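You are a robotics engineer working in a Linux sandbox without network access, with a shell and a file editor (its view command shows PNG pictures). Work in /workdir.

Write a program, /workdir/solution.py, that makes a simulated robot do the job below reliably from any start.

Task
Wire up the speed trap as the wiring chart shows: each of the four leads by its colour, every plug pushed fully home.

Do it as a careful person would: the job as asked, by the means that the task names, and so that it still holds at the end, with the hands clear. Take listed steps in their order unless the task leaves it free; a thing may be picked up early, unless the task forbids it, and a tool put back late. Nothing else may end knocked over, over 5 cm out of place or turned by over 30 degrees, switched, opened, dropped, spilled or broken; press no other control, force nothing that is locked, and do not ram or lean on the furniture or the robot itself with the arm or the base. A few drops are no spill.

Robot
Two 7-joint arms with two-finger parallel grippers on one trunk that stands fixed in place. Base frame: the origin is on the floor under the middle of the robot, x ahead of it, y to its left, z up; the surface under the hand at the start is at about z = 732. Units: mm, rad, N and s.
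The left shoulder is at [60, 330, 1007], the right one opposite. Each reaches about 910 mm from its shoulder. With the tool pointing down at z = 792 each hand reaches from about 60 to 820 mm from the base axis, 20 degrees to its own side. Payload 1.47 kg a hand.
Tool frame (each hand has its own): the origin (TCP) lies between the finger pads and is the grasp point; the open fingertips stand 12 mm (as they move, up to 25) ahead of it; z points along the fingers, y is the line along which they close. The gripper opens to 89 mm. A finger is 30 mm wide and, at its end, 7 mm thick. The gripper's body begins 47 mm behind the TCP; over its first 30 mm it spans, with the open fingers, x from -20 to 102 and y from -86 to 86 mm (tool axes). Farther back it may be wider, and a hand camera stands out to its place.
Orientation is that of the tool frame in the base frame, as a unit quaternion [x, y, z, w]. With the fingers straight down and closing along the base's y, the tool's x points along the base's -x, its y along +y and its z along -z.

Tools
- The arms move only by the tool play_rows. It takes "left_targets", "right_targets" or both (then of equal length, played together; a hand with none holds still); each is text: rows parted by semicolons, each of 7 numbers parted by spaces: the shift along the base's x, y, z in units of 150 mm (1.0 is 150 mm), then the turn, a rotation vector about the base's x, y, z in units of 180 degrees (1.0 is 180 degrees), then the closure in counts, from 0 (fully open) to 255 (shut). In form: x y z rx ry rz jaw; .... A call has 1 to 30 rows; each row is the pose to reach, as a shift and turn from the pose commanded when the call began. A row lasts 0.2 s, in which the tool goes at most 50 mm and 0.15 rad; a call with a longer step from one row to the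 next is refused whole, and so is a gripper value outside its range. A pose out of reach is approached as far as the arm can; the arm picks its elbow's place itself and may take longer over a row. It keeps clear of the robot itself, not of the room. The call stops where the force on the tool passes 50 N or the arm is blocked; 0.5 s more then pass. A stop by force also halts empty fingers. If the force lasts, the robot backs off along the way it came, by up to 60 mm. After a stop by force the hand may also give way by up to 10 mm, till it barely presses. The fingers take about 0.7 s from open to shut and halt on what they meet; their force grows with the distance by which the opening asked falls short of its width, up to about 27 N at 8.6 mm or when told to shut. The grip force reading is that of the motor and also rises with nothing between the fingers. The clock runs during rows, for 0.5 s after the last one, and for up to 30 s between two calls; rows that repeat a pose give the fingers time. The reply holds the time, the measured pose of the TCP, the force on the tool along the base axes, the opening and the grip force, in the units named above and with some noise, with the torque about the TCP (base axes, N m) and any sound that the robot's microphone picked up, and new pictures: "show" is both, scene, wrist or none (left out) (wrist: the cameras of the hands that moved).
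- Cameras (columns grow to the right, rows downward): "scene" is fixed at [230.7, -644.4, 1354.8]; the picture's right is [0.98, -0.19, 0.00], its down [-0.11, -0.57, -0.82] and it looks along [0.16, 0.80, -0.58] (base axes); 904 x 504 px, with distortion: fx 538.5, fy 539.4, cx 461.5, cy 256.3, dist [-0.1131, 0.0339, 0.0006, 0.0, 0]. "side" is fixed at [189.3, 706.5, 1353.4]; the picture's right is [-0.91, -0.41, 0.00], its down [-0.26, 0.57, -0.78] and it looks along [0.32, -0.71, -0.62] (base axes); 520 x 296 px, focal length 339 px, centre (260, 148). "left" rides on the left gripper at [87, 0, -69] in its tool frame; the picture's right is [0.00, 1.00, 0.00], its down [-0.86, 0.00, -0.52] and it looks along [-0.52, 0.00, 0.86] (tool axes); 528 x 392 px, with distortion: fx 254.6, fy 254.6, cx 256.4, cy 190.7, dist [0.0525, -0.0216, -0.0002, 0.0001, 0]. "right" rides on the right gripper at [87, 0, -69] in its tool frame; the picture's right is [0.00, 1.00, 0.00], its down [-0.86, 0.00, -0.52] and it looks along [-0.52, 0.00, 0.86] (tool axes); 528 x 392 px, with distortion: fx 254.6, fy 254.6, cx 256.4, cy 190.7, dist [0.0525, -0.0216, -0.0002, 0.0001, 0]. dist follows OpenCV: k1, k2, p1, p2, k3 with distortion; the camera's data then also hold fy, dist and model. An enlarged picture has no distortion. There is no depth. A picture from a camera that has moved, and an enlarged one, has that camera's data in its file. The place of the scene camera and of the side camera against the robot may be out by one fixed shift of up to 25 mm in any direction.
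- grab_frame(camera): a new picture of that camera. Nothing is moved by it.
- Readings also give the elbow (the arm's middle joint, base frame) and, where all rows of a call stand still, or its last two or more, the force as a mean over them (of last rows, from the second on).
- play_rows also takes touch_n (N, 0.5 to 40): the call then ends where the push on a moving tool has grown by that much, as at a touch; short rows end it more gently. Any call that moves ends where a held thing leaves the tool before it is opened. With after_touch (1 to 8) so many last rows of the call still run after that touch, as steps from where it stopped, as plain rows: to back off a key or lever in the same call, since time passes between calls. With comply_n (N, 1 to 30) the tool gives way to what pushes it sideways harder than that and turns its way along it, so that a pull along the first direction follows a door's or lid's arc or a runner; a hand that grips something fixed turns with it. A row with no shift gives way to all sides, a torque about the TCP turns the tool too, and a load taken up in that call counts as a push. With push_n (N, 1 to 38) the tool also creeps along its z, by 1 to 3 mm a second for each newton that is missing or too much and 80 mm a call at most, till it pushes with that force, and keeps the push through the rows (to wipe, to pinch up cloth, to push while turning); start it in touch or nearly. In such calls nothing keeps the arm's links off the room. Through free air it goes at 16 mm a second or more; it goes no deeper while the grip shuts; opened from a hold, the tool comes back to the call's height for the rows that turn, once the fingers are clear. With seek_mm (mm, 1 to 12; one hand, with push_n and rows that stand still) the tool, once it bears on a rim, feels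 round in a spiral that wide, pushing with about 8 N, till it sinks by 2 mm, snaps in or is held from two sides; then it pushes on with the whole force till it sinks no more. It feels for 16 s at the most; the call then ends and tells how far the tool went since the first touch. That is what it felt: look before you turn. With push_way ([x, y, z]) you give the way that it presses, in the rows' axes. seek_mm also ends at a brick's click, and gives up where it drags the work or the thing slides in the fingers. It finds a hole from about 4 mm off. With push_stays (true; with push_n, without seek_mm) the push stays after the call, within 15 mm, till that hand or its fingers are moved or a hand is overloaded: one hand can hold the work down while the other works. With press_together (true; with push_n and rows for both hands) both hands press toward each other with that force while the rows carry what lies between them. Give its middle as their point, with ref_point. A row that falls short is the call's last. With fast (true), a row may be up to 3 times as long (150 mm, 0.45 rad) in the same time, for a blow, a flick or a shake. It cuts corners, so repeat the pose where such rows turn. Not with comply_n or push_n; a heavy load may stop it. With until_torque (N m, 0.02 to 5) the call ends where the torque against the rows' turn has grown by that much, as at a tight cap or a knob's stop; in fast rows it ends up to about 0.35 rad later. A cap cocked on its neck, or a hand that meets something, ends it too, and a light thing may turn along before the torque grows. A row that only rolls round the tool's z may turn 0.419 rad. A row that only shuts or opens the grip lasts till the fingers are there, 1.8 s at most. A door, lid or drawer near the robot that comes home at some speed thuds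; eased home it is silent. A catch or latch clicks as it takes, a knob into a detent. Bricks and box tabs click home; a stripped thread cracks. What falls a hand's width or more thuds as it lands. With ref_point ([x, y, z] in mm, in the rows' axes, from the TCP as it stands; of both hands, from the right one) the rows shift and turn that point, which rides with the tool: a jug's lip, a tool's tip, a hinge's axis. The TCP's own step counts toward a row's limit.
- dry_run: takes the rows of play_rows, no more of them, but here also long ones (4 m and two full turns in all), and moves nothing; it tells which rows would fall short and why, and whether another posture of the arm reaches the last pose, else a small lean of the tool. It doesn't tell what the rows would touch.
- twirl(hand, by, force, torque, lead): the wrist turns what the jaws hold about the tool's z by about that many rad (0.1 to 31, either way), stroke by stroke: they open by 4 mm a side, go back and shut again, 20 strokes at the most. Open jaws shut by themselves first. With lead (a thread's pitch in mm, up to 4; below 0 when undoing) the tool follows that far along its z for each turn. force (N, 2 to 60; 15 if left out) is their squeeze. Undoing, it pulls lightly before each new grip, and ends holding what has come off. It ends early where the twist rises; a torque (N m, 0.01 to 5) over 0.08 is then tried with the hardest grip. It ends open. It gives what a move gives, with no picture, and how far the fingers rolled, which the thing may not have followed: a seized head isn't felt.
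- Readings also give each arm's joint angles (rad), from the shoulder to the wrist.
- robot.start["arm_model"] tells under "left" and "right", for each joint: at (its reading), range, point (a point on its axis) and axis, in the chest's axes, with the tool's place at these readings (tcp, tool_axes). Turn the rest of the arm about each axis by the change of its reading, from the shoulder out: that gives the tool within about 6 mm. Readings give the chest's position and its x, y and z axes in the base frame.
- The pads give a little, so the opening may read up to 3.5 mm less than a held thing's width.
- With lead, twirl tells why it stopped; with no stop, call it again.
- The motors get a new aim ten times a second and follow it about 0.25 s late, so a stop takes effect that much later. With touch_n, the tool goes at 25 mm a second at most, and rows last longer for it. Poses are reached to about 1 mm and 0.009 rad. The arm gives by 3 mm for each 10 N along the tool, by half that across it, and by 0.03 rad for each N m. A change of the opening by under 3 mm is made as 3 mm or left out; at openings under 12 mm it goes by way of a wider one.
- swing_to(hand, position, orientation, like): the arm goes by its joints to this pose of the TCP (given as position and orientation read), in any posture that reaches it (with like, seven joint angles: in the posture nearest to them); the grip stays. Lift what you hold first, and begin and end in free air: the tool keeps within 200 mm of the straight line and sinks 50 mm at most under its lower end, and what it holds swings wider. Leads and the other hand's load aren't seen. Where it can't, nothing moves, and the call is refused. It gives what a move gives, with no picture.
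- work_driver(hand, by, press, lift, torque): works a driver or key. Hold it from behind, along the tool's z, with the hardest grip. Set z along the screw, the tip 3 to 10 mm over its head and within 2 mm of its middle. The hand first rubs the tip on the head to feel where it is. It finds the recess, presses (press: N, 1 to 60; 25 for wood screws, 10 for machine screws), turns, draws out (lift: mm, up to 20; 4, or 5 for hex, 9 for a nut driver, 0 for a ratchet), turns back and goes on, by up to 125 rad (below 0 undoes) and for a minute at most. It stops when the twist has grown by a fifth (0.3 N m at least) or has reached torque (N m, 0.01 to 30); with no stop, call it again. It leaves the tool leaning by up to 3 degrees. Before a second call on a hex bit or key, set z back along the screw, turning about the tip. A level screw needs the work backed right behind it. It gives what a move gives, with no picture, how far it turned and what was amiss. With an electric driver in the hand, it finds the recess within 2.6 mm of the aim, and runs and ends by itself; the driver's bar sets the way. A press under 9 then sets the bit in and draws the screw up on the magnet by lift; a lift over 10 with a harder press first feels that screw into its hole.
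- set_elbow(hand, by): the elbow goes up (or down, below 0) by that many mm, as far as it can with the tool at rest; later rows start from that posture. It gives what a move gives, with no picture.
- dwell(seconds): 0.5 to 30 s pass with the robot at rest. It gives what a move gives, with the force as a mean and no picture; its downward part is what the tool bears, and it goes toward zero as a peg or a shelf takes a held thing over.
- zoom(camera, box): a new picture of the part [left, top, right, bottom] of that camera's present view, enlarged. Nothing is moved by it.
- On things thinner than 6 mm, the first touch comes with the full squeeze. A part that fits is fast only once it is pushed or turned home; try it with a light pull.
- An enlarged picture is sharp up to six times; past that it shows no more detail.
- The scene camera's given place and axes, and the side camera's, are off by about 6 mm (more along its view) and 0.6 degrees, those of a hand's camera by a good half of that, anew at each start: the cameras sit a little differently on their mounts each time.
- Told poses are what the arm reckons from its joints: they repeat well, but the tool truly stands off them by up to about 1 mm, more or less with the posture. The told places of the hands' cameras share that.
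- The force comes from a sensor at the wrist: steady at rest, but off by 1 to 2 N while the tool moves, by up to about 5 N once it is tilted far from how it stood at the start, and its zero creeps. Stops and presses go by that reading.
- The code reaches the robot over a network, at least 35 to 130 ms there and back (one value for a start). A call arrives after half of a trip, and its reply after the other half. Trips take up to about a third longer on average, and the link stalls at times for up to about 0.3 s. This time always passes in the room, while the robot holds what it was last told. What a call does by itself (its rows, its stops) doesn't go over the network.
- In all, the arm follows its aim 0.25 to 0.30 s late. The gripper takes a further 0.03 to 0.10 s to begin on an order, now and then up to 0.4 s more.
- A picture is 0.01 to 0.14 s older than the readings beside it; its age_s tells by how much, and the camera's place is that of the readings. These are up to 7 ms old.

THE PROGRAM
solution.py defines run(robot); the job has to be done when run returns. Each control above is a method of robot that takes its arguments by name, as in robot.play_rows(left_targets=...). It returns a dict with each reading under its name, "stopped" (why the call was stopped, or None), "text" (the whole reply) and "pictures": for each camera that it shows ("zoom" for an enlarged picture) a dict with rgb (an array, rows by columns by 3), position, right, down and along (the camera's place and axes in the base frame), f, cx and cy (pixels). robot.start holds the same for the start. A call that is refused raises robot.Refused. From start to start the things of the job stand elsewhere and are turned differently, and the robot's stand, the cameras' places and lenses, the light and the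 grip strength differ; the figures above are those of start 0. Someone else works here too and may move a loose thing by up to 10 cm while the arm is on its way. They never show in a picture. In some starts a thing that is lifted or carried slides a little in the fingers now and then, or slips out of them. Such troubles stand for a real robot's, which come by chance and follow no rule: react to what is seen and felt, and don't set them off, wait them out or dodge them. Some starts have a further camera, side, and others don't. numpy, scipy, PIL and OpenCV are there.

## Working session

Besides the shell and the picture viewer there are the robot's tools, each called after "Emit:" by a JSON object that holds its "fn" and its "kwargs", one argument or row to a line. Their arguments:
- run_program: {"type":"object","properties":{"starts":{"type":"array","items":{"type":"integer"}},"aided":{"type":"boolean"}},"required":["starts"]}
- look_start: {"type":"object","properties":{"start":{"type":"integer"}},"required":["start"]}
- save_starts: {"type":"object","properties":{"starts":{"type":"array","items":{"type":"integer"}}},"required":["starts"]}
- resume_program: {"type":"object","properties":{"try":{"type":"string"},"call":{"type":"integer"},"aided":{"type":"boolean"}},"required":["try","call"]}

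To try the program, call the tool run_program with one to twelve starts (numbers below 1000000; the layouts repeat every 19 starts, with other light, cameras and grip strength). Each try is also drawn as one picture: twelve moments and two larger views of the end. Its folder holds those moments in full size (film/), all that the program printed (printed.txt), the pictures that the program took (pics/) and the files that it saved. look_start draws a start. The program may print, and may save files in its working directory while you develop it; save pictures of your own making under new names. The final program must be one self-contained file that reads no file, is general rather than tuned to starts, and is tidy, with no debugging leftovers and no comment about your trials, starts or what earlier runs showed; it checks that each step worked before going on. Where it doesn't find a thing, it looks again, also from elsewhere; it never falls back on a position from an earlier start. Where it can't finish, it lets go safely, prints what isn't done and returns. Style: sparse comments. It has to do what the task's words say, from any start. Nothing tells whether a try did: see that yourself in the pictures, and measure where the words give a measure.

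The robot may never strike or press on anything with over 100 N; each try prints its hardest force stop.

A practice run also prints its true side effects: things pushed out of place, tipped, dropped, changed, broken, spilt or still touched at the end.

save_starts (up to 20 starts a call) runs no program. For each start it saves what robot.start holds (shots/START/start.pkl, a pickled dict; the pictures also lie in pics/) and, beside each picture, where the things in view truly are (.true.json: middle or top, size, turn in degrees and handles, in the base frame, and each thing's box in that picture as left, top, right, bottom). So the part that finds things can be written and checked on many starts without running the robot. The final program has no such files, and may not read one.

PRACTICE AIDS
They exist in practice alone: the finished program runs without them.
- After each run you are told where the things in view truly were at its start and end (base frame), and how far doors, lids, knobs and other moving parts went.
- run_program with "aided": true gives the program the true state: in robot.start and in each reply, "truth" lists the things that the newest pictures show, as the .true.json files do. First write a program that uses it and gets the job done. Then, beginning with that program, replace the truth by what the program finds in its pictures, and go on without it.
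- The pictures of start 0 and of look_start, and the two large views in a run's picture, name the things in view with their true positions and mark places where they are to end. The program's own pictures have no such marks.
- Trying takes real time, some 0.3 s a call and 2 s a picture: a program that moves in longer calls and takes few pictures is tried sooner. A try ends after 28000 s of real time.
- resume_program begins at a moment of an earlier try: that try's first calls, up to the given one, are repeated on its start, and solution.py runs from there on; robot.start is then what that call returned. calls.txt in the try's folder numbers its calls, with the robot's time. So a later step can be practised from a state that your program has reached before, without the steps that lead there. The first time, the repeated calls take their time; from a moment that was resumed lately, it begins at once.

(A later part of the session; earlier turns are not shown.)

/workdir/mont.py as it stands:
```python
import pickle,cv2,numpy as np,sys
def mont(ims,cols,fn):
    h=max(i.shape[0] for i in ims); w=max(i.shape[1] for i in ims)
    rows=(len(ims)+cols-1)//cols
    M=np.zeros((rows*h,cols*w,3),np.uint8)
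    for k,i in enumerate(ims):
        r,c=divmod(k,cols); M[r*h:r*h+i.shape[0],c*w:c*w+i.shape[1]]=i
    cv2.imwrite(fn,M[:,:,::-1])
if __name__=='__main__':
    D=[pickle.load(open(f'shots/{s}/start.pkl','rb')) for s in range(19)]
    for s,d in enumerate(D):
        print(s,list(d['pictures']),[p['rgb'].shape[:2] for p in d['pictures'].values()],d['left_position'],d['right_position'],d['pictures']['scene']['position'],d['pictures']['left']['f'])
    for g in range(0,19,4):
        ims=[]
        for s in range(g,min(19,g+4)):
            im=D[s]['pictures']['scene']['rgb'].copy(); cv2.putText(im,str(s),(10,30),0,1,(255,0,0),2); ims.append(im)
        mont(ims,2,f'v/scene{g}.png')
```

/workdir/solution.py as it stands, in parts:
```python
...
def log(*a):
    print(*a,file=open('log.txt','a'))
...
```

View /workdir/v/a.png

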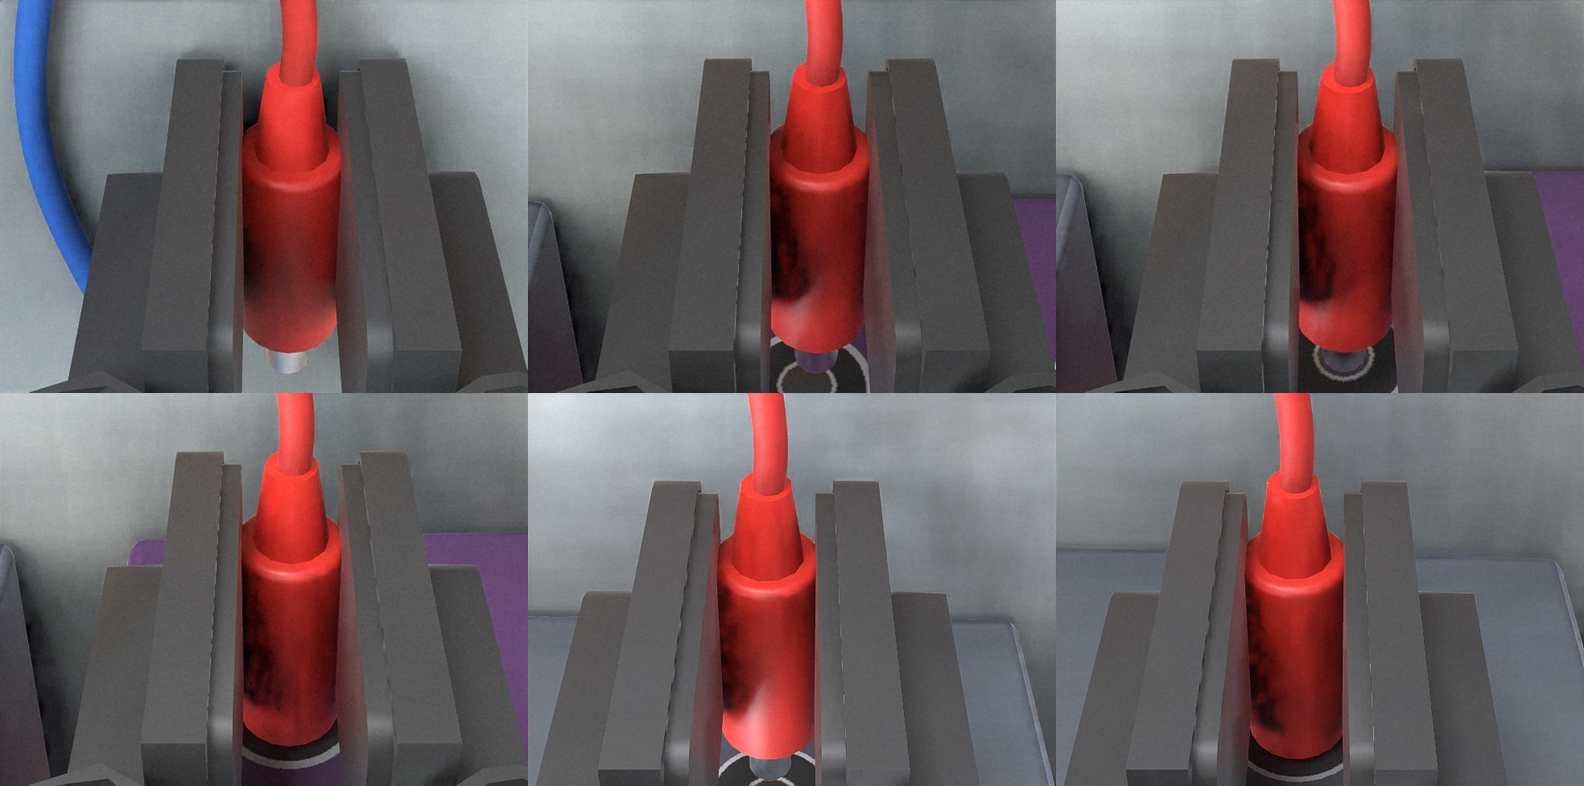

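View /workdir/v/b.png

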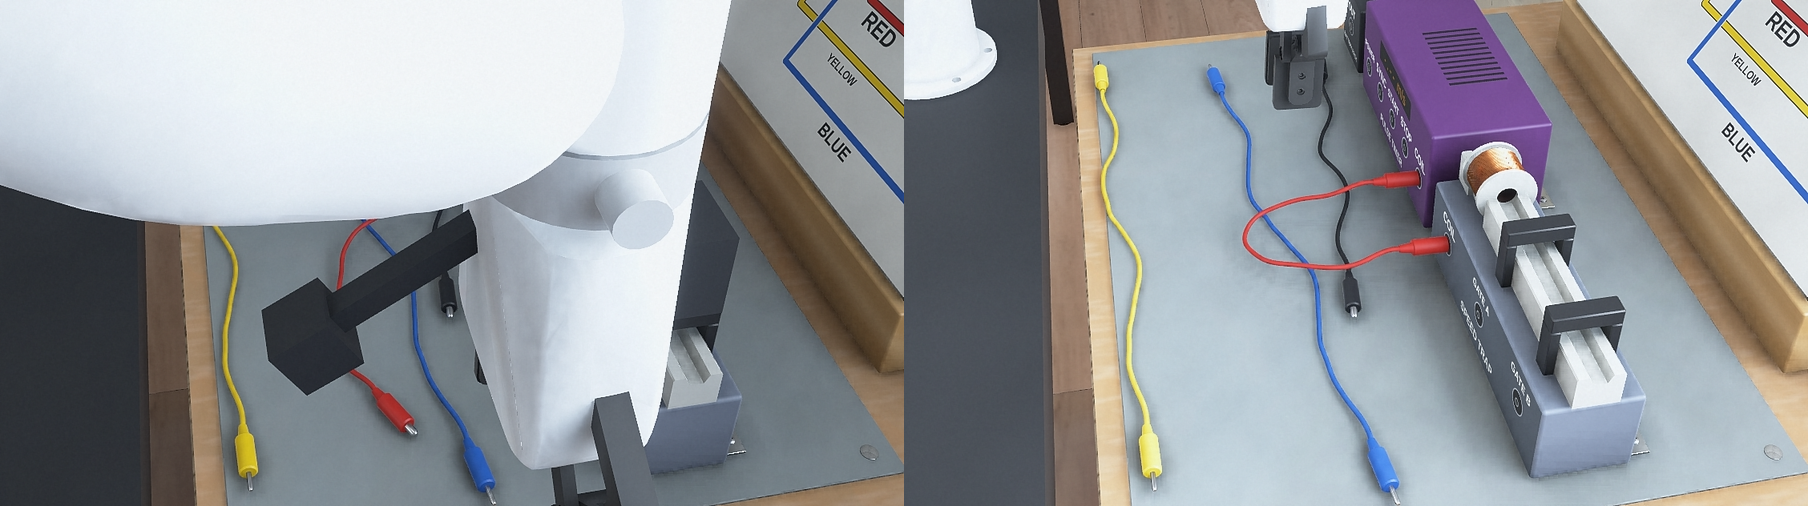

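```bash
cd /workdir; mkdir -p src; python3 - <<'E'
import pickle,numpy as np
from scipy.spatial.transform import Rotation as Rot
o=[];a=[]
for s in range(19):
    d=pickle.load(open(f'shots/{s}/start.pkl','rb'))
    for h in ('left','right'):
        p=d['pictures'][h]; R=Rot.from_quat(d[h+'_orientation']).as_matrix()
        o.append(R.T@(p['position']-d[h+'_position'])); a.append(R.T@p['along'])
print(np.mean(o,0),np.std(o,0),np.mean(a,0))
E
cat > src/a_core.py <<'E'
"""Wires up the speed trap: finds sockets and leads with the hand cameras, frees and plugs in each end."""
import cv2
import numpy as np
from scipy import ndimage as ndi
from scipy.optimize import least_squares
from scipy.sparse import coo_matrix
from scipy.sparse.csgraph import dijkstra
from scipy.spatial import cKDTree
from scipy.spatial.transform import Rotation

UP = np.array([0.0, 0.0, 1.0])
DOWN = np.diag([-1.0, 1.0, -1.0])
SURFACE = 732.0

# The hand camera in the tool frame, as built.
MOUNT_AT = np.array([86.7, 0.0, -69.5])
MOUNT_AXES = np.array([[0.0, -0.8558, -0.5173], [1.0, 0.0, 0.0], [0.0, -0.5173, 0.8558]])
PICTURE = (528, 392)
TIPS = 25.0  # nearly shut fingertips, ahead of the TCP


def turn(vector):
    return Rotation.from_rotvec(vector).as_matrix()


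def rx(angle):
    return turn([angle, 0, 0])


def ry(angle):
    return turn([0, angle, 0])


def rz(angle):
    return turn([0, 0, angle])


def unit(v):
    return v / np.maximum(np.linalg.norm(v, axis=-1, keepdims=True), 1e-9)


def heading(v):
    return float(np.arctan2(v[1], v[0]))


def wrap(angle):
    return (angle + np.pi) % (2 * np.pi) - np.pi


def counts(opening):
    """Closure count for an opening in mm."""
    return int(round(np.interp(opening, [0, 6, 12, 18.9, 26.1, 36.9, 54, 88.8],
                               [255, 240, 220, 200, 180, 150, 100, 0])))


class View:
    """A picture with its camera; fix is a shift and a turn of the camera in its own axes."""

    def __init__(self, picture, fix=np.zeros(6)):
        self.picture = picture
        self.rgb = picture["rgb"]
        u, _, v = np.linalg.svd(np.array([picture[k] for k in ("right", "down", "along")], float).T)
        self.told_axes = u @ v
        self.told_at = np.array(picture["position"], float)
        self.at = self.told_at + self.told_axes @ fix[:3]
        self.axes = self.told_axes @ turn(fix[3:])
        self.f = np.array([picture["f"], picture.get("fy", picture["f"])], float)
        self.centre = np.array([picture["cx"], picture["cy"]], float)
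        self.dist = np.array(picture.get("dist", np.zeros(5)), float)

    def project(self, points):
        c = (np.asarray(points, float) - self.at) @ self.axes
        depth = np.maximum(c[..., 2], 1e-3)
        x, y = c[..., 0] / depth, c[..., 1] / depth
        r = x * x + y * y
        if self.dist.any():
            k1, k2, p1, p2, k3 = self.dist
            g = 1 + r * (k1 + r * (k2 + r * k3))
            x, y = x * g + 2 * p1 * x * y + p2 * (r + 2 * x * x), y * g + p1 * (r + 2 * y * y) + 2 * p2 * x * y
        uv = np.stack([x, y], -1) * self.f + self.centre
        return np.where((r > 2.2)[..., None], -1e4, uv)

    def rays(self, uv):
        uv = np.asarray(uv, float)
        n = cv2.undistortPoints(((uv - self.centre) / self.f).reshape(-1, 1, 2), np.eye(3), self.dist)
        n = n.reshape(uv.shape)
        return unit(np.concatenate([n, np.ones_like(n[..., :1])], -1) @ self.axes.T)

    def on_level(self, uv, z):
        d = self.rays(uv)
        return self.at + d * ((z - self.at[2]) / np.minimum(d[..., 2], -1e-3))[..., None]

    def sample(self, image, points, outside=0.0):
        """Values of an image at a 2-D array of points."""
        uv = self.project(points).astype(np.float32)
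        return cv2.remap(image, uv[..., 0], uv[..., 1], cv2.INTER_LINEAR,
                         borderMode=cv2.BORDER_CONSTANT, borderValue=(outside,) * 4)


class Hand:
    def __init__(self, robot, name):
        self.robot, self.name = robot, name
        self.side = 1 if name == "left" else -1
        self.jaw = 0
        self.fix = np.zeros(6)
        self.lens = robot.start["pictures"][name]
        self.offsets = []
        self.bias = np.zeros(3)
        self.read(robot.start)
        self.match(self.lens)

    def read(self, reply):
        get = lambda key: reply[f"{self.name}_{key}"]
        self.told = np.array(get("position"), float)
        self.axes = Rotation.from_quat(get("orientation")).as_matrix()
        self.force = np.array(reply.get(f"{self.name}_mean force", get("contact_force")), float)
        self.opening = float(get("gripper_width"))
        self.squeeze = float(get("finger_force"))
        self.joints = np.array(get("joint angles"), float)

    @property
    def at(self):
        return self.told - self.bias

    def match(self, picture):
        """Ties the pose readings to the camera's frame, in which everything is measured."""
        view = View(picture)
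        self.offsets.append(self.told - view.told_at + view.told_axes @ MOUNT_AXES.T @ MOUNT_AT)
        self.bias = np.median(self.offsets, axis=0)

    def look(self):
        picture = self.robot.grab_frame(camera=self.name)["pictures"][self.name]
        self.match(picture)
        return View(picture, self.fix)

    def zoom(self, box):
        picture = self.robot.zoom(camera=self.name, box=[int(round(b)) for b in box])["pictures"]["zoom"]
        return View(picture, self.fix)

    def camera(self):
        """The camera as it stands now, with no picture."""
        right, down, along = (self.axes @ MOUNT_AXES).T
        return View({**self.lens, "position": self.at + self.axes @ MOUNT_AT,
                     "right": right, "down": down, "along": along}, self.fix)

    def zoom_on(self, point, times):
        half = np.array(PICTURE) / times / 2
        uv = np.clip(self.camera().project(point), half, np.array(PICTURE) - half)
        return self.zoom(np.r_[uv - half, uv + half])

    def rows(self, poses, jaw):
        return ";".join(
            " ".join(f"{v:.6f}" for v in np.r_[(at - self.at) / 150,
                                                Rotation.from_matrix(axes @ self.axes.T).as_rotvec() / np.pi])
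            + f" {jaw}" for at, axes in poses)

    def near(self, at, axes, mm=4.0, rad=0.03):
        return np.linalg.norm(at - self.at) < mm and angle_between(axes, self.axes) < rad

    def go(self, at=None, axes=None, **options):
        return move({self: (self.at if at is None else at, self.axes if axes is None else axes)}, **options)


def angle_between(a, b):
    return Rotation.from_matrix(a @ b.T).magnitude()


def between(a, b, share):
    """The pose that share of the way from a to b."""
    spin = Rotation.from_matrix(b[1] @ a[1].T).as_rotvec()
    return a[0] + share * (b[0] - a[0]), turn(share * spin) @ a[1]


def move(goals, step=45.0, spin=0.14, hold=0, opening=None, **options):
    """Moves one or both hands straight to their poses and returns the last reply."""
    starts = {h: (h.at, h.axes) for h in goals}
    n = max(1, *(int(np.ceil(max(np.linalg.norm(at - h.at) / step, angle_between(axes, h.axes) / spin)))
                 for h, (at, axes) in goals.items()))
    shares = [min(k / n, 1.0) for k in range(1, n + hold + 1)]
    for first in range(0, len(shares), 28):
        targets = {}
        for h, goal in goals.items():
            if opening is not None:
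                h.jaw = counts(opening)
            poses = [between(starts[h], goal, s) for s in shares[first:first + 28]]
            targets[f"{h.name}_targets"] = h.rows(poses, h.jaw)
        reply = next(iter(goals)).robot.play_rows(**targets, **options)
        for h in goals:
            h.read(reply)
            dbg_move(h, goals[h], reply)  #DBG
        if reply["stopped"]:
            break
    return reply


def aim(target, distance, axes, row=150):
    """The tool pose with these axes whose camera sees the target at that distance and picture row."""
    ray = axes @ MOUNT_AXES @ unit(np.array([0.0, (row - 191) / 255, 1.0]))
    return target - distance * ray - axes @ MOUNT_AT, axes
E
cat > src/b_panel.py <<'E'


# The three units, along their row from the timer's middle socket, left to right.
SOCKETS = {"battery OUT": 158, "timer POWER": 84, "timer SYNC": 42, "timer START": 0, "timer STOP": -42,
           "timer COIL": -84, "trap COIL": -165, "trap GATE A": -240, "trap GATE B": -320}
ROW = np.array(list(SOCKETS.values()), float)
SOCKET_HEIGHT = 36.0
RING = 8.6


class Panel:
    """Frame of the units' front: x into them, y along the row, z up from the table."""

    def __init__(self, origin, yaw):
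        self.origin, self.yaw, self.axes = np.array(origin, float), yaw, rz(yaw)

    def base(self, local):
        return self.origin + np.asarray(local, float) @ self.axes.T

    def local(self, points):
        return (np.asarray(points, float) - self.origin) @ self.axes

    def sockets(self):
        return self.base([[0, y, SOCKET_HEIGHT] for y in ROW])


def rough_panel(views):
    """The purple timer's lower front edge, or None."""
    points = []
    for view in views:
        h, s, v = cv2.split(cv2.cvtColor(cv2.GaussianBlur(view.rgb, (3, 3), 0), cv2.COLOR_RGB2HSV))
        mask = ((h > 128) & (h < 160) & (s > 70) & (v > 25)).astype(np.uint8)
        mask = cv2.morphologyEx(mask, cv2.MORPH_OPEN, np.ones((3, 3), np.uint8))
        _, labels, stats, _ = cv2.connectedComponentsWithStats(mask)
        rows, columns = np.nonzero((stats[labels, 4] > 400) & (labels > 0))
        if len(rows):
            points.append(view.on_level(np.c_[columns, rows], SURFACE))
    if not points:
        return None
    points = np.vstack(points)
    best = None
    for yaw in np.radians(np.arange(-25, 26)):
        depth, along, _ = (points @ rz(yaw)).T
        front = np.percentile(depth, 0.2)
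        edge = along[depth < front + 6]
        if best is None or len(edge) > best[0]:
            best = len(edge), yaw, front, np.percentile(edge, [1, 99])
    _, yaw, front, ends = best
    if not 150 < ends[1] - ends[0] < 260:
        return None
    return Panel(rz(yaw) @ [front, ends.mean(), SURFACE], yaw)


def fit_ring(view, centre, panel):
    """The middle of a socket's white ring near centre, or None."""
    grey = view.rgb.min(-1).astype(np.float32)
    angles = np.linspace(0, 2 * np.pi, 48, endpoint=False)
    radii = np.arange(5.8, 11.5, 0.1)
    basis = np.c_[np.ones(48), np.cos(angles), np.sin(angles)]
    spokes = basis[:, 1:] @ panel.axes[:, 1:].T
    k = np.arange(48)
    for _ in range(3):
        profile = view.sample(grey, centre + spokes[:, None] * radii[None, :, None])
        profile = ndi.gaussian_filter1d(profile, 3, axis=1)
        i = profile[:, 8:-8].argmax(1) + 8
        inner, peak, outer = profile[k, i - 1], profile[k, i], profile[k, i + 1]
        radius = radii[i] + 0.1 * np.clip(0.5 * (inner - outer) / np.minimum(inner - 2 * peak + outer, -1e-6), -1, 1)
        contrast = peak - np.maximum(profile[:, :10].min(1), profile[:, -10:].min(1))
        seen = contrast > max(5, 0.4 * np.median(contrast))
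        if seen.sum() < 30:
            return None
        weight = seen * 1.0
        for _ in range(5):
            circle = np.linalg.lstsq(basis * weight[:, None], radius * weight, rcond=None)[0]
            error = radius - basis @ circle
            weight = seen / np.hypot(1, error / 0.2)
        centre = centre + panel.axes[:, 1:] @ circle[1:]
    if (seen & (abs(error) < 0.45)).sum() < 38 or abs(circle[0] - RING) > 1:
        return None
    return centre


def find_rings(view, panel):
    """{socket number: pixel} for the socket rings in a view."""
    cell = 0.5
    ys, zs = np.arange(ROW[-1] - 60, ROW[0] + 60, cell), np.arange(0, 72, cell)
    y, z = np.meshgrid(ys, zs)
    face = view.sample(view.rgb, panel.base(np.stack([0 * y, y, z], -1))).min(-1)
    r = np.hypot(*np.mgrid[-24:25, -24:25]) * cell
    parts = [np.exp(-0.5 * ((r - RING) / 0.7) ** 2), (r > 4.8) & (r < 6.6), (r > 10.4) & (r < 11.9)]
    pattern = sum(w * p / p.sum() for w, p in zip((1, -0.7, -0.3), parts)).astype(np.float32)
    score = np.pad(cv2.matchTemplate(np.log(face.astype(np.float32) + 15), pattern, cv2.TM_CCOEFF_NORMED), 24)
    rings = {}
    for i, j in np.argwhere((score == ndi.maximum_filter(score, 30)) & (score > 0.35)):
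        number = int(np.argmin(abs(ROW - ys[j])))
        centre = fit_ring(view, panel.base([0, ys[j], zs[i]]), panel)
        if centre is not None and abs(ROW[number] - ys[j]) < 19:
            rings[number] = view.project(centre)
    return rings


def adjust(views, panel):
    """Fits the camera's mounting error and the sockets' places to all views of their rings."""
    seen = [(view, number, view.rays(uv) @ view.axes)
            for view in views for number, uv in find_rings(view, panel).items()]
    if len(seen) < 14 or len({id(s[0]) for s in seen}) < 4 or len({s[1] for s in seen}) < 6:
        return None
    at = np.array([s[0].told_at for s in seen])
    axes = np.array([s[0].told_axes for s in seen])
    numbers = np.array([s[1] for s in seen])
    rays = np.array([s[2] for s in seen])

    def unpack(x):
        fitted = Panel(panel.origin + x[6:9], panel.yaw + x[9] / 100)
        return np.r_[x[:3], x[3:6] / 100], fitted, fitted.sockets() + x[10:].reshape(-1, 3)

    def misses(x):
        fix, _, sockets = unpack(x)
        c = (np.einsum("nji,nj->ni", axes, sockets[numbers] - at) - fix[:3]) @ turn(fix[3:])
        return c - rays * (c * rays).sum(1, keepdims=True)

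    def residuals(x):
        m = misses(x).ravel() / 0.25
        return np.r_[m / (1 + (m / 3) ** 2) ** 0.25, x[:3] / 3, x[3:6] / 0.5, x[6:10] / 50, x[10:] / 0.4]

    x = least_squares(residuals, np.zeros(10 + 3 * len(ROW))).x
    dbg("adjust", len(seen), np.bincount(numbers), np.round(x[:10], 2), np.median(np.linalg.norm(misses(x), axis=1)), np.round(x[10:].reshape(-1, 3).T, 1).tolist())  #DBG
    if np.median(np.linalg.norm(misses(x), axis=1)) > 0.6:
        return None
    return unpack(x)


def calibrate(hand, panel):
    """Looks at the sockets from several sides; sets the hand's camera fix, panel and sockets."""
    s = hand.side
    middle = 40 if s > 0 else -170
    looks = [(0, 230, 0, 0.6), (70 * s, 190, 0, 0.8), (-70 * s, 200, 0.55 * s, 0.55), (-140 * s, 210, 0, 0.6),
             (0, 230, 0, 0.15), (40 * s, 200, -0.4 * s, 0.55)]
    spare = [(-60, 190, 0, 0.9), (60, 190, 0.3 * s, 0.9), (0, 260, -0.2 * s, 0.9), (-100 * s, 190, 0.3 * s, 0.7)]
    views = []
    for batch in (looks, spare):
        for along, distance, yaw, tilt in batch:
            hand.go(*aim(panel.base([0, middle + along, SOCKET_HEIGHT]), distance,
                         rz(panel.yaw + yaw) @ ry(-tilt) @ DOWN), hold=2, opening=89)
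            views.append(hand.look())
        result = adjust(views, panel)
        if result:
            result = adjust([View(v.picture, result[0]) for v in views], result[1]) or result
            hand.fix, hand.panel, hand.sockets = result
            return True
    return False
E
cat > src/dbg.py <<'E'


import pickle, time  #DBG
def dbg(*a):  #DBG
    print(*a, file=open("log.txt", "a"))  #DBG
def dbg_move(h, goal, o):  #DBG
    dbg("   ", h.name[0], np.round(goal[0], 1), "off", np.round(h.at - goal[0], 1), round(angle_between(goal[1], h.axes), 3), "w", h.opening, h.squeeze, "F", h.force, "j7", h.joints[6], (o["stopped"] or "")[:110], "t", o["clock"], [l for l in o["text"].split("\n") if not l.startswith(("left", "right", "chest", "clock", "stop"))] or "")  #DBG
_N = [0]  #DBG
def dbg_save(tag, **data):  #DBG
    _N[0] += 1  #DBG
    pickle.dump(data, open(f"d{_N[0]:03d}_{tag}.pkl", "wb"))  #DBG
    dbg(f"saved d{_N[0]:03d}_{tag}")  #DBG
def dbg_views(views):  #DBG
    return [(v.picture, v.at, v.axes) for v in views]  #DBG
E
cat > e5.py <<'E'


def survey_views(hands,panel):
    views=[]
    for back,aside in ((290,0),(130,70),(60,-50)):
        goals={}
        for h in hands:
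            target=panel.base([-140,-135+h.side*185,0])
            eye=panel.base([-back,-135+h.side*(185+aside),345])
            d=panel.local(target)-panel.local(eye)
            axes=panel.axes@rx(np.arctan2(d[1],np.hypot(d[0],d[2])))@ry(-(np.arctan2(d[0],-d[2])-np.radians(31.1-15.5)))@DOWN
            goals[h]=aim(target,np.linalg.norm(d),axes,row=120)
        move(goals,hold=2,opening=89)
        views+=[h.zoom([100,0,416,235]) for h in hands]
    return views
def run(robot):
    hands=[Hand(robot,'left'),Hand(robot,'right')]
    panel=rough_panel([View(h.lens) for h in hands])
    for h,o in (hands,hands[::-1]):
        o.go([340,o.side*360,1000],DOWN)
        dbg(calibrate(h,panel),h.bias,h.panel.origin,h.panel.yaw)
    hands[1].go([340,-360,1000],DOWN)
    panel=Panel((hands[0].panel.origin+hands[1].panel.origin)/2,(hands[0].panel.yaw+hands[1].panel.yaw)/2)
    views=survey_views(hands,panel)
    dbg_save('survey',views=dbg_views(views),panel=(panel.origin,panel.yaw))
E
cat src/a_core.py src/b_panel.py src/dbg.py e5.py > solution.py
```

```text
[ 8.66648923e+01  6.94980991e-02 -6.95526692e+01] [0.66563598 0.56656758 0.34460668] [-5.17123480e-01  2.57573002e-04  8.55917635e-01]
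```

Emit:
{"fn": "run_program", "kwargs": {
  "starts": [1,2,16,17]
}}

```text
start 1: the program ran to its end; ended at 39 s after 36 calls; force stops 0; side effects: none; picture: runs/007_start1/film.png
truly, at the start (base frame, mm): yellow lead middle [357.0, -32.0, 735.0]; yellow plug middle [329.0, 193.0, 738.0], turned 17.0 degrees; yellow plug middle [345.0, -257.0, 738.0], turned 0.0 degrees; blue lead middle [413.0, -122.0, 735.0]; blue plug middle [408.0, 113.0, 738.0], turned 9.0 degrees; blue plug middle [418.0, -359.0, 738.0], turned 44.0 degrees; red lead middle [335.0, -114.0, 735.0]; red plug middle [337.0, 42.0, 738.0], turned 13.0 degrees; red plug middle [329.0, -270.0, 738.0], turned 172.0 degrees; black lead middle [374.0, 98.0, 735.0]; black plug middle [394.0, 252.0, 738.0], turned 172.0 degrees; black plug middle [354.0, -56.0, 738.0], turned -11.0 degrees; new coil middle [360.0, -450.0, 755.0], turned -82.0 degrees; scrap tray middle [500.0, -450.0, 746.0], turned -90.0 degrees; wiring chart middle [785.0, -8.0, 923.0], turned -90.0 degrees
truly, at the end (base frame, mm): yellow lead middle [357.0, -32.0, 735.0]; yellow plug middle [329.0, 193.0, 738.0], turned 17.0 degrees; yellow plug middle [345.0, -257.0, 738.0], turned 0.0 degrees; blue lead middle [413.0, -122.0, 735.0]; blue plug middle [408.0, 113.0, 738.0], turned 9.0 degrees; blue plug middle [418.0, -359.0, 738.0], turned 44.0 degrees; red lead middle [335.0, -114.0, 735.0]; red plug middle [337.0, 42.0, 738.0], turned 13.0 degrees; red plug middle [329.0, -270.0, 738.0], turned 172.0 degrees; black lead middle [374.0, 98.0, 735.0]; black plug middle [394.0, 252.0, 738.0], turned 172.0 degrees; black plug middle [354.0, -56.0, 738.0], turned -11.0 degrees; new coil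 middle [360.0, -450.0, 755.0], turned -82.0 degrees; scrap tray middle [500.0, -450.0, 746.0], turned -90.0 degrees; wiring chart middle [785.0, -8.0, 923.0], turned -90.0 degrees

start 2: the program ran to its end; ended at 41 s after 36 calls; force stops 0; side effects: none; picture: runs/007_start2/film.png
truly, at the start (base frame, mm): yellow lead middle [417.0, -201.0, 734.0]; yellow plug middle [460.0, 23.0, 738.0], turned 172.0 degrees; yellow plug middle [376.0, -426.0, 736.0], turned -5.0 degrees; blue lead middle [395.0, -182.0, 736.0]; blue plug middle [381.0, 54.0, 738.0], turned 5.0 degrees; blue plug middle [413.0, -418.0, 737.0], turned -149.0 degrees; red lead middle [406.0, -193.0, 736.0]; red plug middle [343.0, -53.0, 738.0], turned 30.0 degrees; red plug middle [445.0, -343.0, 738.0], turned -171.0 degrees; black lead middle [384.0, -10.0, 735.0]; black plug middle [333.0, 136.0, 738.0], turned 180.0 degrees; black plug middle [435.0, -158.0, 738.0], turned 12.0 degrees; new coil middle [410.0, -550.0, 755.0], turned -82.0 degrees; scrap tray middle [550.0, -550.0, 746.0], turned -90.0 degrees
truly, at the end (base frame, mm): yellow lead middle [417.0, -201.0, 734.0]; yellow plug middle [460.0, 23.0, 738.0], turned 172.0 degrees; yellow plug middle [376.0, -426.0, 736.0], turned -5.0 degrees; blue lead middle [395.0, -182.0, 736.0]; blue plug middle [381.0, 54.0, 738.0], turned 5.0 degrees; blue plug middle [413.0, -418.0, 737.0], turned -149.0 degrees; red lead middle [406.0, -193.0, 736.0]; red plug middle [343.0, -53.0, 738.0], turned 30.0 degrees; red plug middle [445.0, -343.0, 738.0], turned -171.0 degrees; black lead middle [384.0, -10.0, 735.0]; black plug middle [333.0, 136.0, 738.0], turned 180.0 degrees; black plug middle [435.0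, -158.0, 738.0], turned 12.0 degrees; new coil middle [410.0, -550.0, 755.0], turned -82.0 degrees; scrap tray middle [550.0, -550.0, 746.0], turned -90.0 degrees; wiring chart middle [841.0, -106.0, 923.0], turned -90.0 degrees

start 16: the program ran to its end; ended at 40 s after 36 calls; force stops 0; side effects: none; picture: runs/007_start16/film.png
truly, at the start (base frame, mm): yellow lead middle [342.0, -181.0, 735.0]; yellow plug middle [332.0, 46.0, 738.0], turned 13.0 degrees; yellow plug middle [352.0, -409.0, 738.0], turned 150.0 degrees; blue lead middle [505.0, -207.0, 735.0]; blue plug middle [539.0, 26.0, 738.0], turned 12.0 degrees; blue plug middle [470.0, -440.0, 738.0], turned 4.0 degrees; red lead middle [507.0, -226.0, 737.0]; red plug middle [493.0, -71.0, 738.0], turned 6.0 degrees; red plug middle [507.0, -382.0, 738.0], turned 176.0 degrees; black lead middle [509.0, -51.0, 735.0]; black plug middle [538.0, 102.0, 738.0], turned 140.0 degrees; black plug middle [480.0, -204.0, 738.0], turned 107.0 degrees
truly, at the end (base frame, mm): yellow lead middle [342.0, -181.0, 735.0]; yellow plug middle [332.0, 46.0, 738.0], turned 13.0 degrees; yellow plug middle [352.0, -409.0, 738.0], turned 150.0 degrees; blue lead middle [505.0, -207.0, 735.0]; blue plug middle [539.0, 26.0, 738.0], turned 12.0 degrees; blue plug middle [470.0, -440.0, 738.0], turned 4.0 degrees; red lead middle [507.0, -226.0, 737.0]; red plug middle [493.0, -71.0, 738.0], turned 6.0 degrees; red plug middle [507.0, -382.0, 738.0], turned 176.0 degrees; black lead middle [509.0, -51.0, 735.0]; black plug middle [538.0, 102.0, 738.0], turned 140.0 degrees; black plug middle [480.0, -204.0, 738.0], turned 107.0 degrees; new coil middle [460.0, -550.0, 755.0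], turned -82.0 degrees; scrap tray middle [600.0, -550.0, 746.0], turned -90.0 degrees; wiring chart middle [884.0, -110.0, 923.0], turned -90.0 degrees

start 17: the program ran to its end; ended at 41 s after 36 calls; force stops 0; side effects: none; picture: runs/007_start17/film.png
truly, at the start (base frame, mm): yellow lead middle [225.0, -1.0, 735.0]; yellow plug middle [223.0, 227.0, 738.0], turned 7.0 degrees; yellow plug middle [227.0, -229.0, 738.0], turned 22.0 degrees; blue lead middle [421.0, -55.0, 735.0]; blue plug middle [444.0, 180.0, 738.0], turned 1.0 degrees; blue plug middle [405.0, -290.0, 738.0], turned -1.0 degrees; red lead middle [397.0, -153.0, 738.0]; red plug middle [459.0, -10.0, 738.0], turned 160.0 degrees; red plug middle [339.0, -297.0, 738.0], turned -22.0 degrees; black lead middle [404.0, 52.0, 736.0]; black plug middle [363.0, 202.0, 738.0], turned 12.0 degrees; black plug middle [459.0, -94.0, 738.0], turned -147.0 degrees
truly, at the end (base frame, mm): yellow lead middle [225.0, -1.0, 735.0]; yellow plug middle [223.0, 227.0, 738.0], turned 7.0 degrees; yellow plug middle [227.0, -229.0, 738.0], turned 22.0 degrees; blue lead middle [421.0, -55.0, 735.0]; blue plug middle [444.0, 180.0, 738.0], turned 1.0 degrees; blue plug middle [405.0, -290.0, 738.0], turned -1.0 degrees; red lead middle [397.0, -153.0, 738.0]; red plug middle [459.0, -10.0, 738.0], turned 160.0 degrees; red plug middle [339.0, -297.0, 738.0], turned -22.0 degrees; black lead middle [404.0, 52.0, 736.0]; black plug middle [363.0, 202.0, 738.0], turned 12.0 degrees; black plug middle [459.0, -94.0, 738.0], turned -147.0 degrees; new coil middle [360.0, -450.0, 755.0], turned -82.0 degrees; scrap tray middle [500.0, -450.0, 746.0], turned -90.0 degrees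; wiring chart middle [786.0, -12.0, 923.0], turned -88.0 degrees
```

```bash
cd /workdir; ls runs; for s in 1 2 16 17; do grep -e True -e False runs/*_start$s/log.txt -h; done; cut -c1-330 runs/007_start16/log.txt
```

```text
002_start0
003_start3
004_start0
004_start11
004_start3
005_start0
006_start0
007_start1
007_start16
007_start17
007_start2
True [-0.81836111 -0.78529328  0.01319111] [470.48192165  73.92816897 731.80665113] 0.00015813850253906166
True [0.26994902 0.25330777 0.32355943] [469.54362199  71.30256333 731.00646247] -0.0023264826759885377
True [-1.44148347  0.08347496 -0.21703089] [521.3183679  -27.24914739 731.96052204] 0.002706045035356458
True [ 0.07032127 -0.04691197 -0.51679477] [519.54967407 -27.0013911  731.82101474] 0.003584990032959084
True [0.7936404  0.93217357 0.01309957] [568.64287519 -29.29645584 732.52971259] -0.0008082497761799826
True [-0.16012503 -0.03811887 -0.37673473] [570.07372363 -27.85432327 733.1087462 ] 0.0011971164661096659
True [ 0.42836212  1.11082391 -0.02552211] [469.78849466  70.58069464 730.75331286] -0.0014251148334357387
True [-0.25986744 -0.10213203 -0.36020875] [469.46543827  72.77865148 732.86796929] 0.0013062536235314078
    r [ 340 -360 1000] off [-0.5 -0.4 -0.5] 0.002 w 88.8 0.1 F [ 0.3 -0.3  0. ] j7 -2.538  t 1.8 
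    l [487.1  15.5 886.9] off [ 0.  -0.3 -0.2] 0.006 w 88.8 0.0 F [ 0.34  0.23 -0.17] j7 -1.585  t 3.8 
    l [502.2  85.5 853.4] off [-0.2 -0.1  0.8] 0.004 w 88.8 0.1 F [ 0.57  0.68 -0.41] j7 -0.909  t 5.3 
    l [524.7 -81.  872.9] off [-0.3  0.4 -0.5] 0.004 w 88.8 0.0 F [ 0.22 -0.07 -0.09] j7 -1.248  t 7.3 
    l [ 503.8 -124.5  875.8] off [0.1 0.3 0. ] 0.003 w 88.8 0.0 F [0.32 0.03 0.07] j7 -1.527  t 9.2 
    l [546.9  15.5 910.2] off [ 0.1 -0.5 -0.1] 0.003 w 88.8 0.1 F [ 0.25  0.57 -0.07] j7 -2.339  t 11.1 
    l [521.3  75.2 872.9] off [-0.2  0.2 -0.2] 0.004 w 88.8 0.0 F [0.2  0.25 0.31] j7 -2.445  t 13.2 
adjust 37 [5 6 6 6 6 5 2 1] [ 0.87  0.89  0.43 -0.04 -0.21  0.25  0.77 -4.79  0.53 -0.08] 0.058354543029387314 [[-0.0, -0.0, -0.0, 0.0, 0.1, 0.0, -0.0, -0.0, 0.0], [-0.0, 0.1, 0.0, -0.0, -0.0, 0.0, -0.0, -0.0, 0.0], [0.0, -0.0, 0.0, -0.0, -0.1, -0.0, 0.1, 0.0, 0.0]]
adjust 37 [5 6 6 6 6 5 2 1] [ 0.87  0.9   0.43 -0.04 -0.21  0.25  0.   -0.    0.    0.  ] 0.05775565539809568 [[-0.0, -0.0, -0.0, 0.0, 0.1, 0.0, -0.0, -0.0, 0.0], [-0.0, 0.1, 0.0, -0.0, -0.0, 0.1, -0.0, -0.0, 0.0], [0.0, -0.0, 0.0, -0.0, -0.1, -0.0, 0.1, 0.0, 0.0]]
True [0.7936404  0.93217357 0.01309957] [568.64287519 -29.29645584 732.52971259] -0.0008082497761799826
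    l [ 340  360 1000] off [-0.4 -0.5  0.3] 0.005 w 88.8 0.1 F [0.2 0.3 0.1] j7 -3.065  t 18.0 
    r [ 487.1 -194.5  886.9] off [ 0.5 -0.2  0.1] 0.007 w 88.8 0.0 F [ 0.83  0.35 -0.11] j7 -1.67  t 20.2 
    r [ 502.2 -264.5  853.4] off [-0.1  0.3 -0. ] 0.007 w 88.8 0.0 F [ 0.51 -0.87 -0.13] j7 -1.031  t 21.7 
    r [524.7 -98.1 872.9] off [-0.1 -0.3  0.3] 0.003 w 88.8 0.0 F [ 0.39 -0.14  0.23] j7 -1.141  t 23.8 
    r [503.8 -54.5 875.8] off [ 0.1 -0.1  0. ] 0.007 w 88.8 0.1 F [ 0.1  -0.2   0.44] j7 -1.419  t 25.7 
    r [ 546.9 -194.5  910.2] off [-0.2  0.1 -0. ] 0.009 w 88.8 0.0 F [-0.03 -0.64  0.32] j7 -2.246  t 27.6 
    r [ 521.3 -254.2  872.9] off [ 0.4 -0.2  0.3] 0.008 w 88.8 0.1 F [ 0.15 -0.53  0.39] j7 -2.419  t 29.7 
adjust 36 [1 1 5 5 5 6 6 4 3] [-1.17  3.06  2.47 -0.33  0.16  0.22  2.21 -3.34  1.1   0.12] 0.06072533618051075 [[0.0, -0.0, -0.0, 0.0, 0.0, -0.0, -0.1, 0.0, 0.0], [-0.1, -0.0, 0.0, 0.0, 0.0, 0.0, -0.0, -0.0, -0.0], [-0.1, -0.0, -0.0, -0.0, -0.0, 0.0, 0.0, 0.0, 0.0]]
adjust 37 [1 2 5 5 5 6 6 4 3] [-1.18  3.08  2.47 -0.32  0.16  0.22 -0.   -0.01  0.01  0.  ] 0.05880110814359217 [[0.0, -0.0, -0.0, 0.0, 0.0, -0.0, -0.1, 0.0, 0.0], [-0.1, -0.0, 0.0, 0.0, 0.0, 0.0, -0.0, -0.0, -0.0], [-0.1, 0.0, -0.0, -0.0, -0.0, 0.0, 0.0, 0.0, 0.0]]
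True [-0.16012503 -0.03811887 -0.37673473] [570.07372363 -27.85432327 733.1087462 ] 0.0011971164661096659
    r [ 340 -360 1000] off [-0.5  0.6 -0. ] 0.006 w 88.8 0.0 F [-0.1 -0.1  0.1] j7 -2.566  t 33.8 
    l [ 374.8   21.4 1020.9] off [0.8 0.2 0.3] 0.007 w 88.8 0.0 F [ 0.39 -0.56 -0.01] j7 -2.306  t 36.4 
    r [ 374.9 -348.6 1020.9] off [ 0.3 -0.7 -0.5] 0.009 w 88.8 0.0 F [ 0.15 -0.12  0.15] j7 -2.541  t 36.4 
    l [501.8  73.1 987.6] off [ 0.   0.2 -0.9] 0.004 w 88.8 0.1 F [ 0.82 -0.14  0.13] j7 -2.862  t 38.3 
    r [ 501.9 -400.3  987.6] off [0.3 0.5 0. ] 0.004 w 88.8 0.1 F [ 0.47 -0.71 -0.06] j7 -2.85  t 38.3 
    l [552.9 -12.9 976.3] off [-13.1  19.1   1.8] 0.088 w 88.8 0.1 F [ 0.7 -0.3  0. ] j7 -2.557  t 39.9 
    r [ 553.  -314.2  976.3] off [ 0.2 -1.2 -0.3] 0.006 w 88.8 0.1 F [ 0.2 -0.6 -0.2] j7 -2.609  t 39.9 
saved d001_survey
```

```bash
cd /workdir; cat > dev.py <<'E'
import glob,pickle,sys,time
for f in sorted(glob.glob('/workdir/src/[a-z]_*.py')): exec(compile(open(f).read(),f,'exec'))
from mont import mont
def dbg(*a): pass
def dbg_save(*a,**k): pass
def load_views(L):
    out=[]
    for p,at,axes in L:
        v=View(p); v.at=at; v.axes=axes; out.append(v)
    return out
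def load(f):
    d=pickle.load(open(f,'rb'))
    if 'views' in d: d['views']=load_views(d['views'])
    if 'panel' in d: d['panel']=Panel(*d['panel'])
    return d
E
python3 - <<'E'
exec(open('dev.py').read())
ims=[]
for s in (2,17):
    d=load(f'runs/007_start{s}/d001_survey.pkl')
    ims+=[d['views'][k].rgb for k in (0,2,4,1,3,5)]
mont(ims,3,'v/a.png')
E
```

```text
(no output)
```

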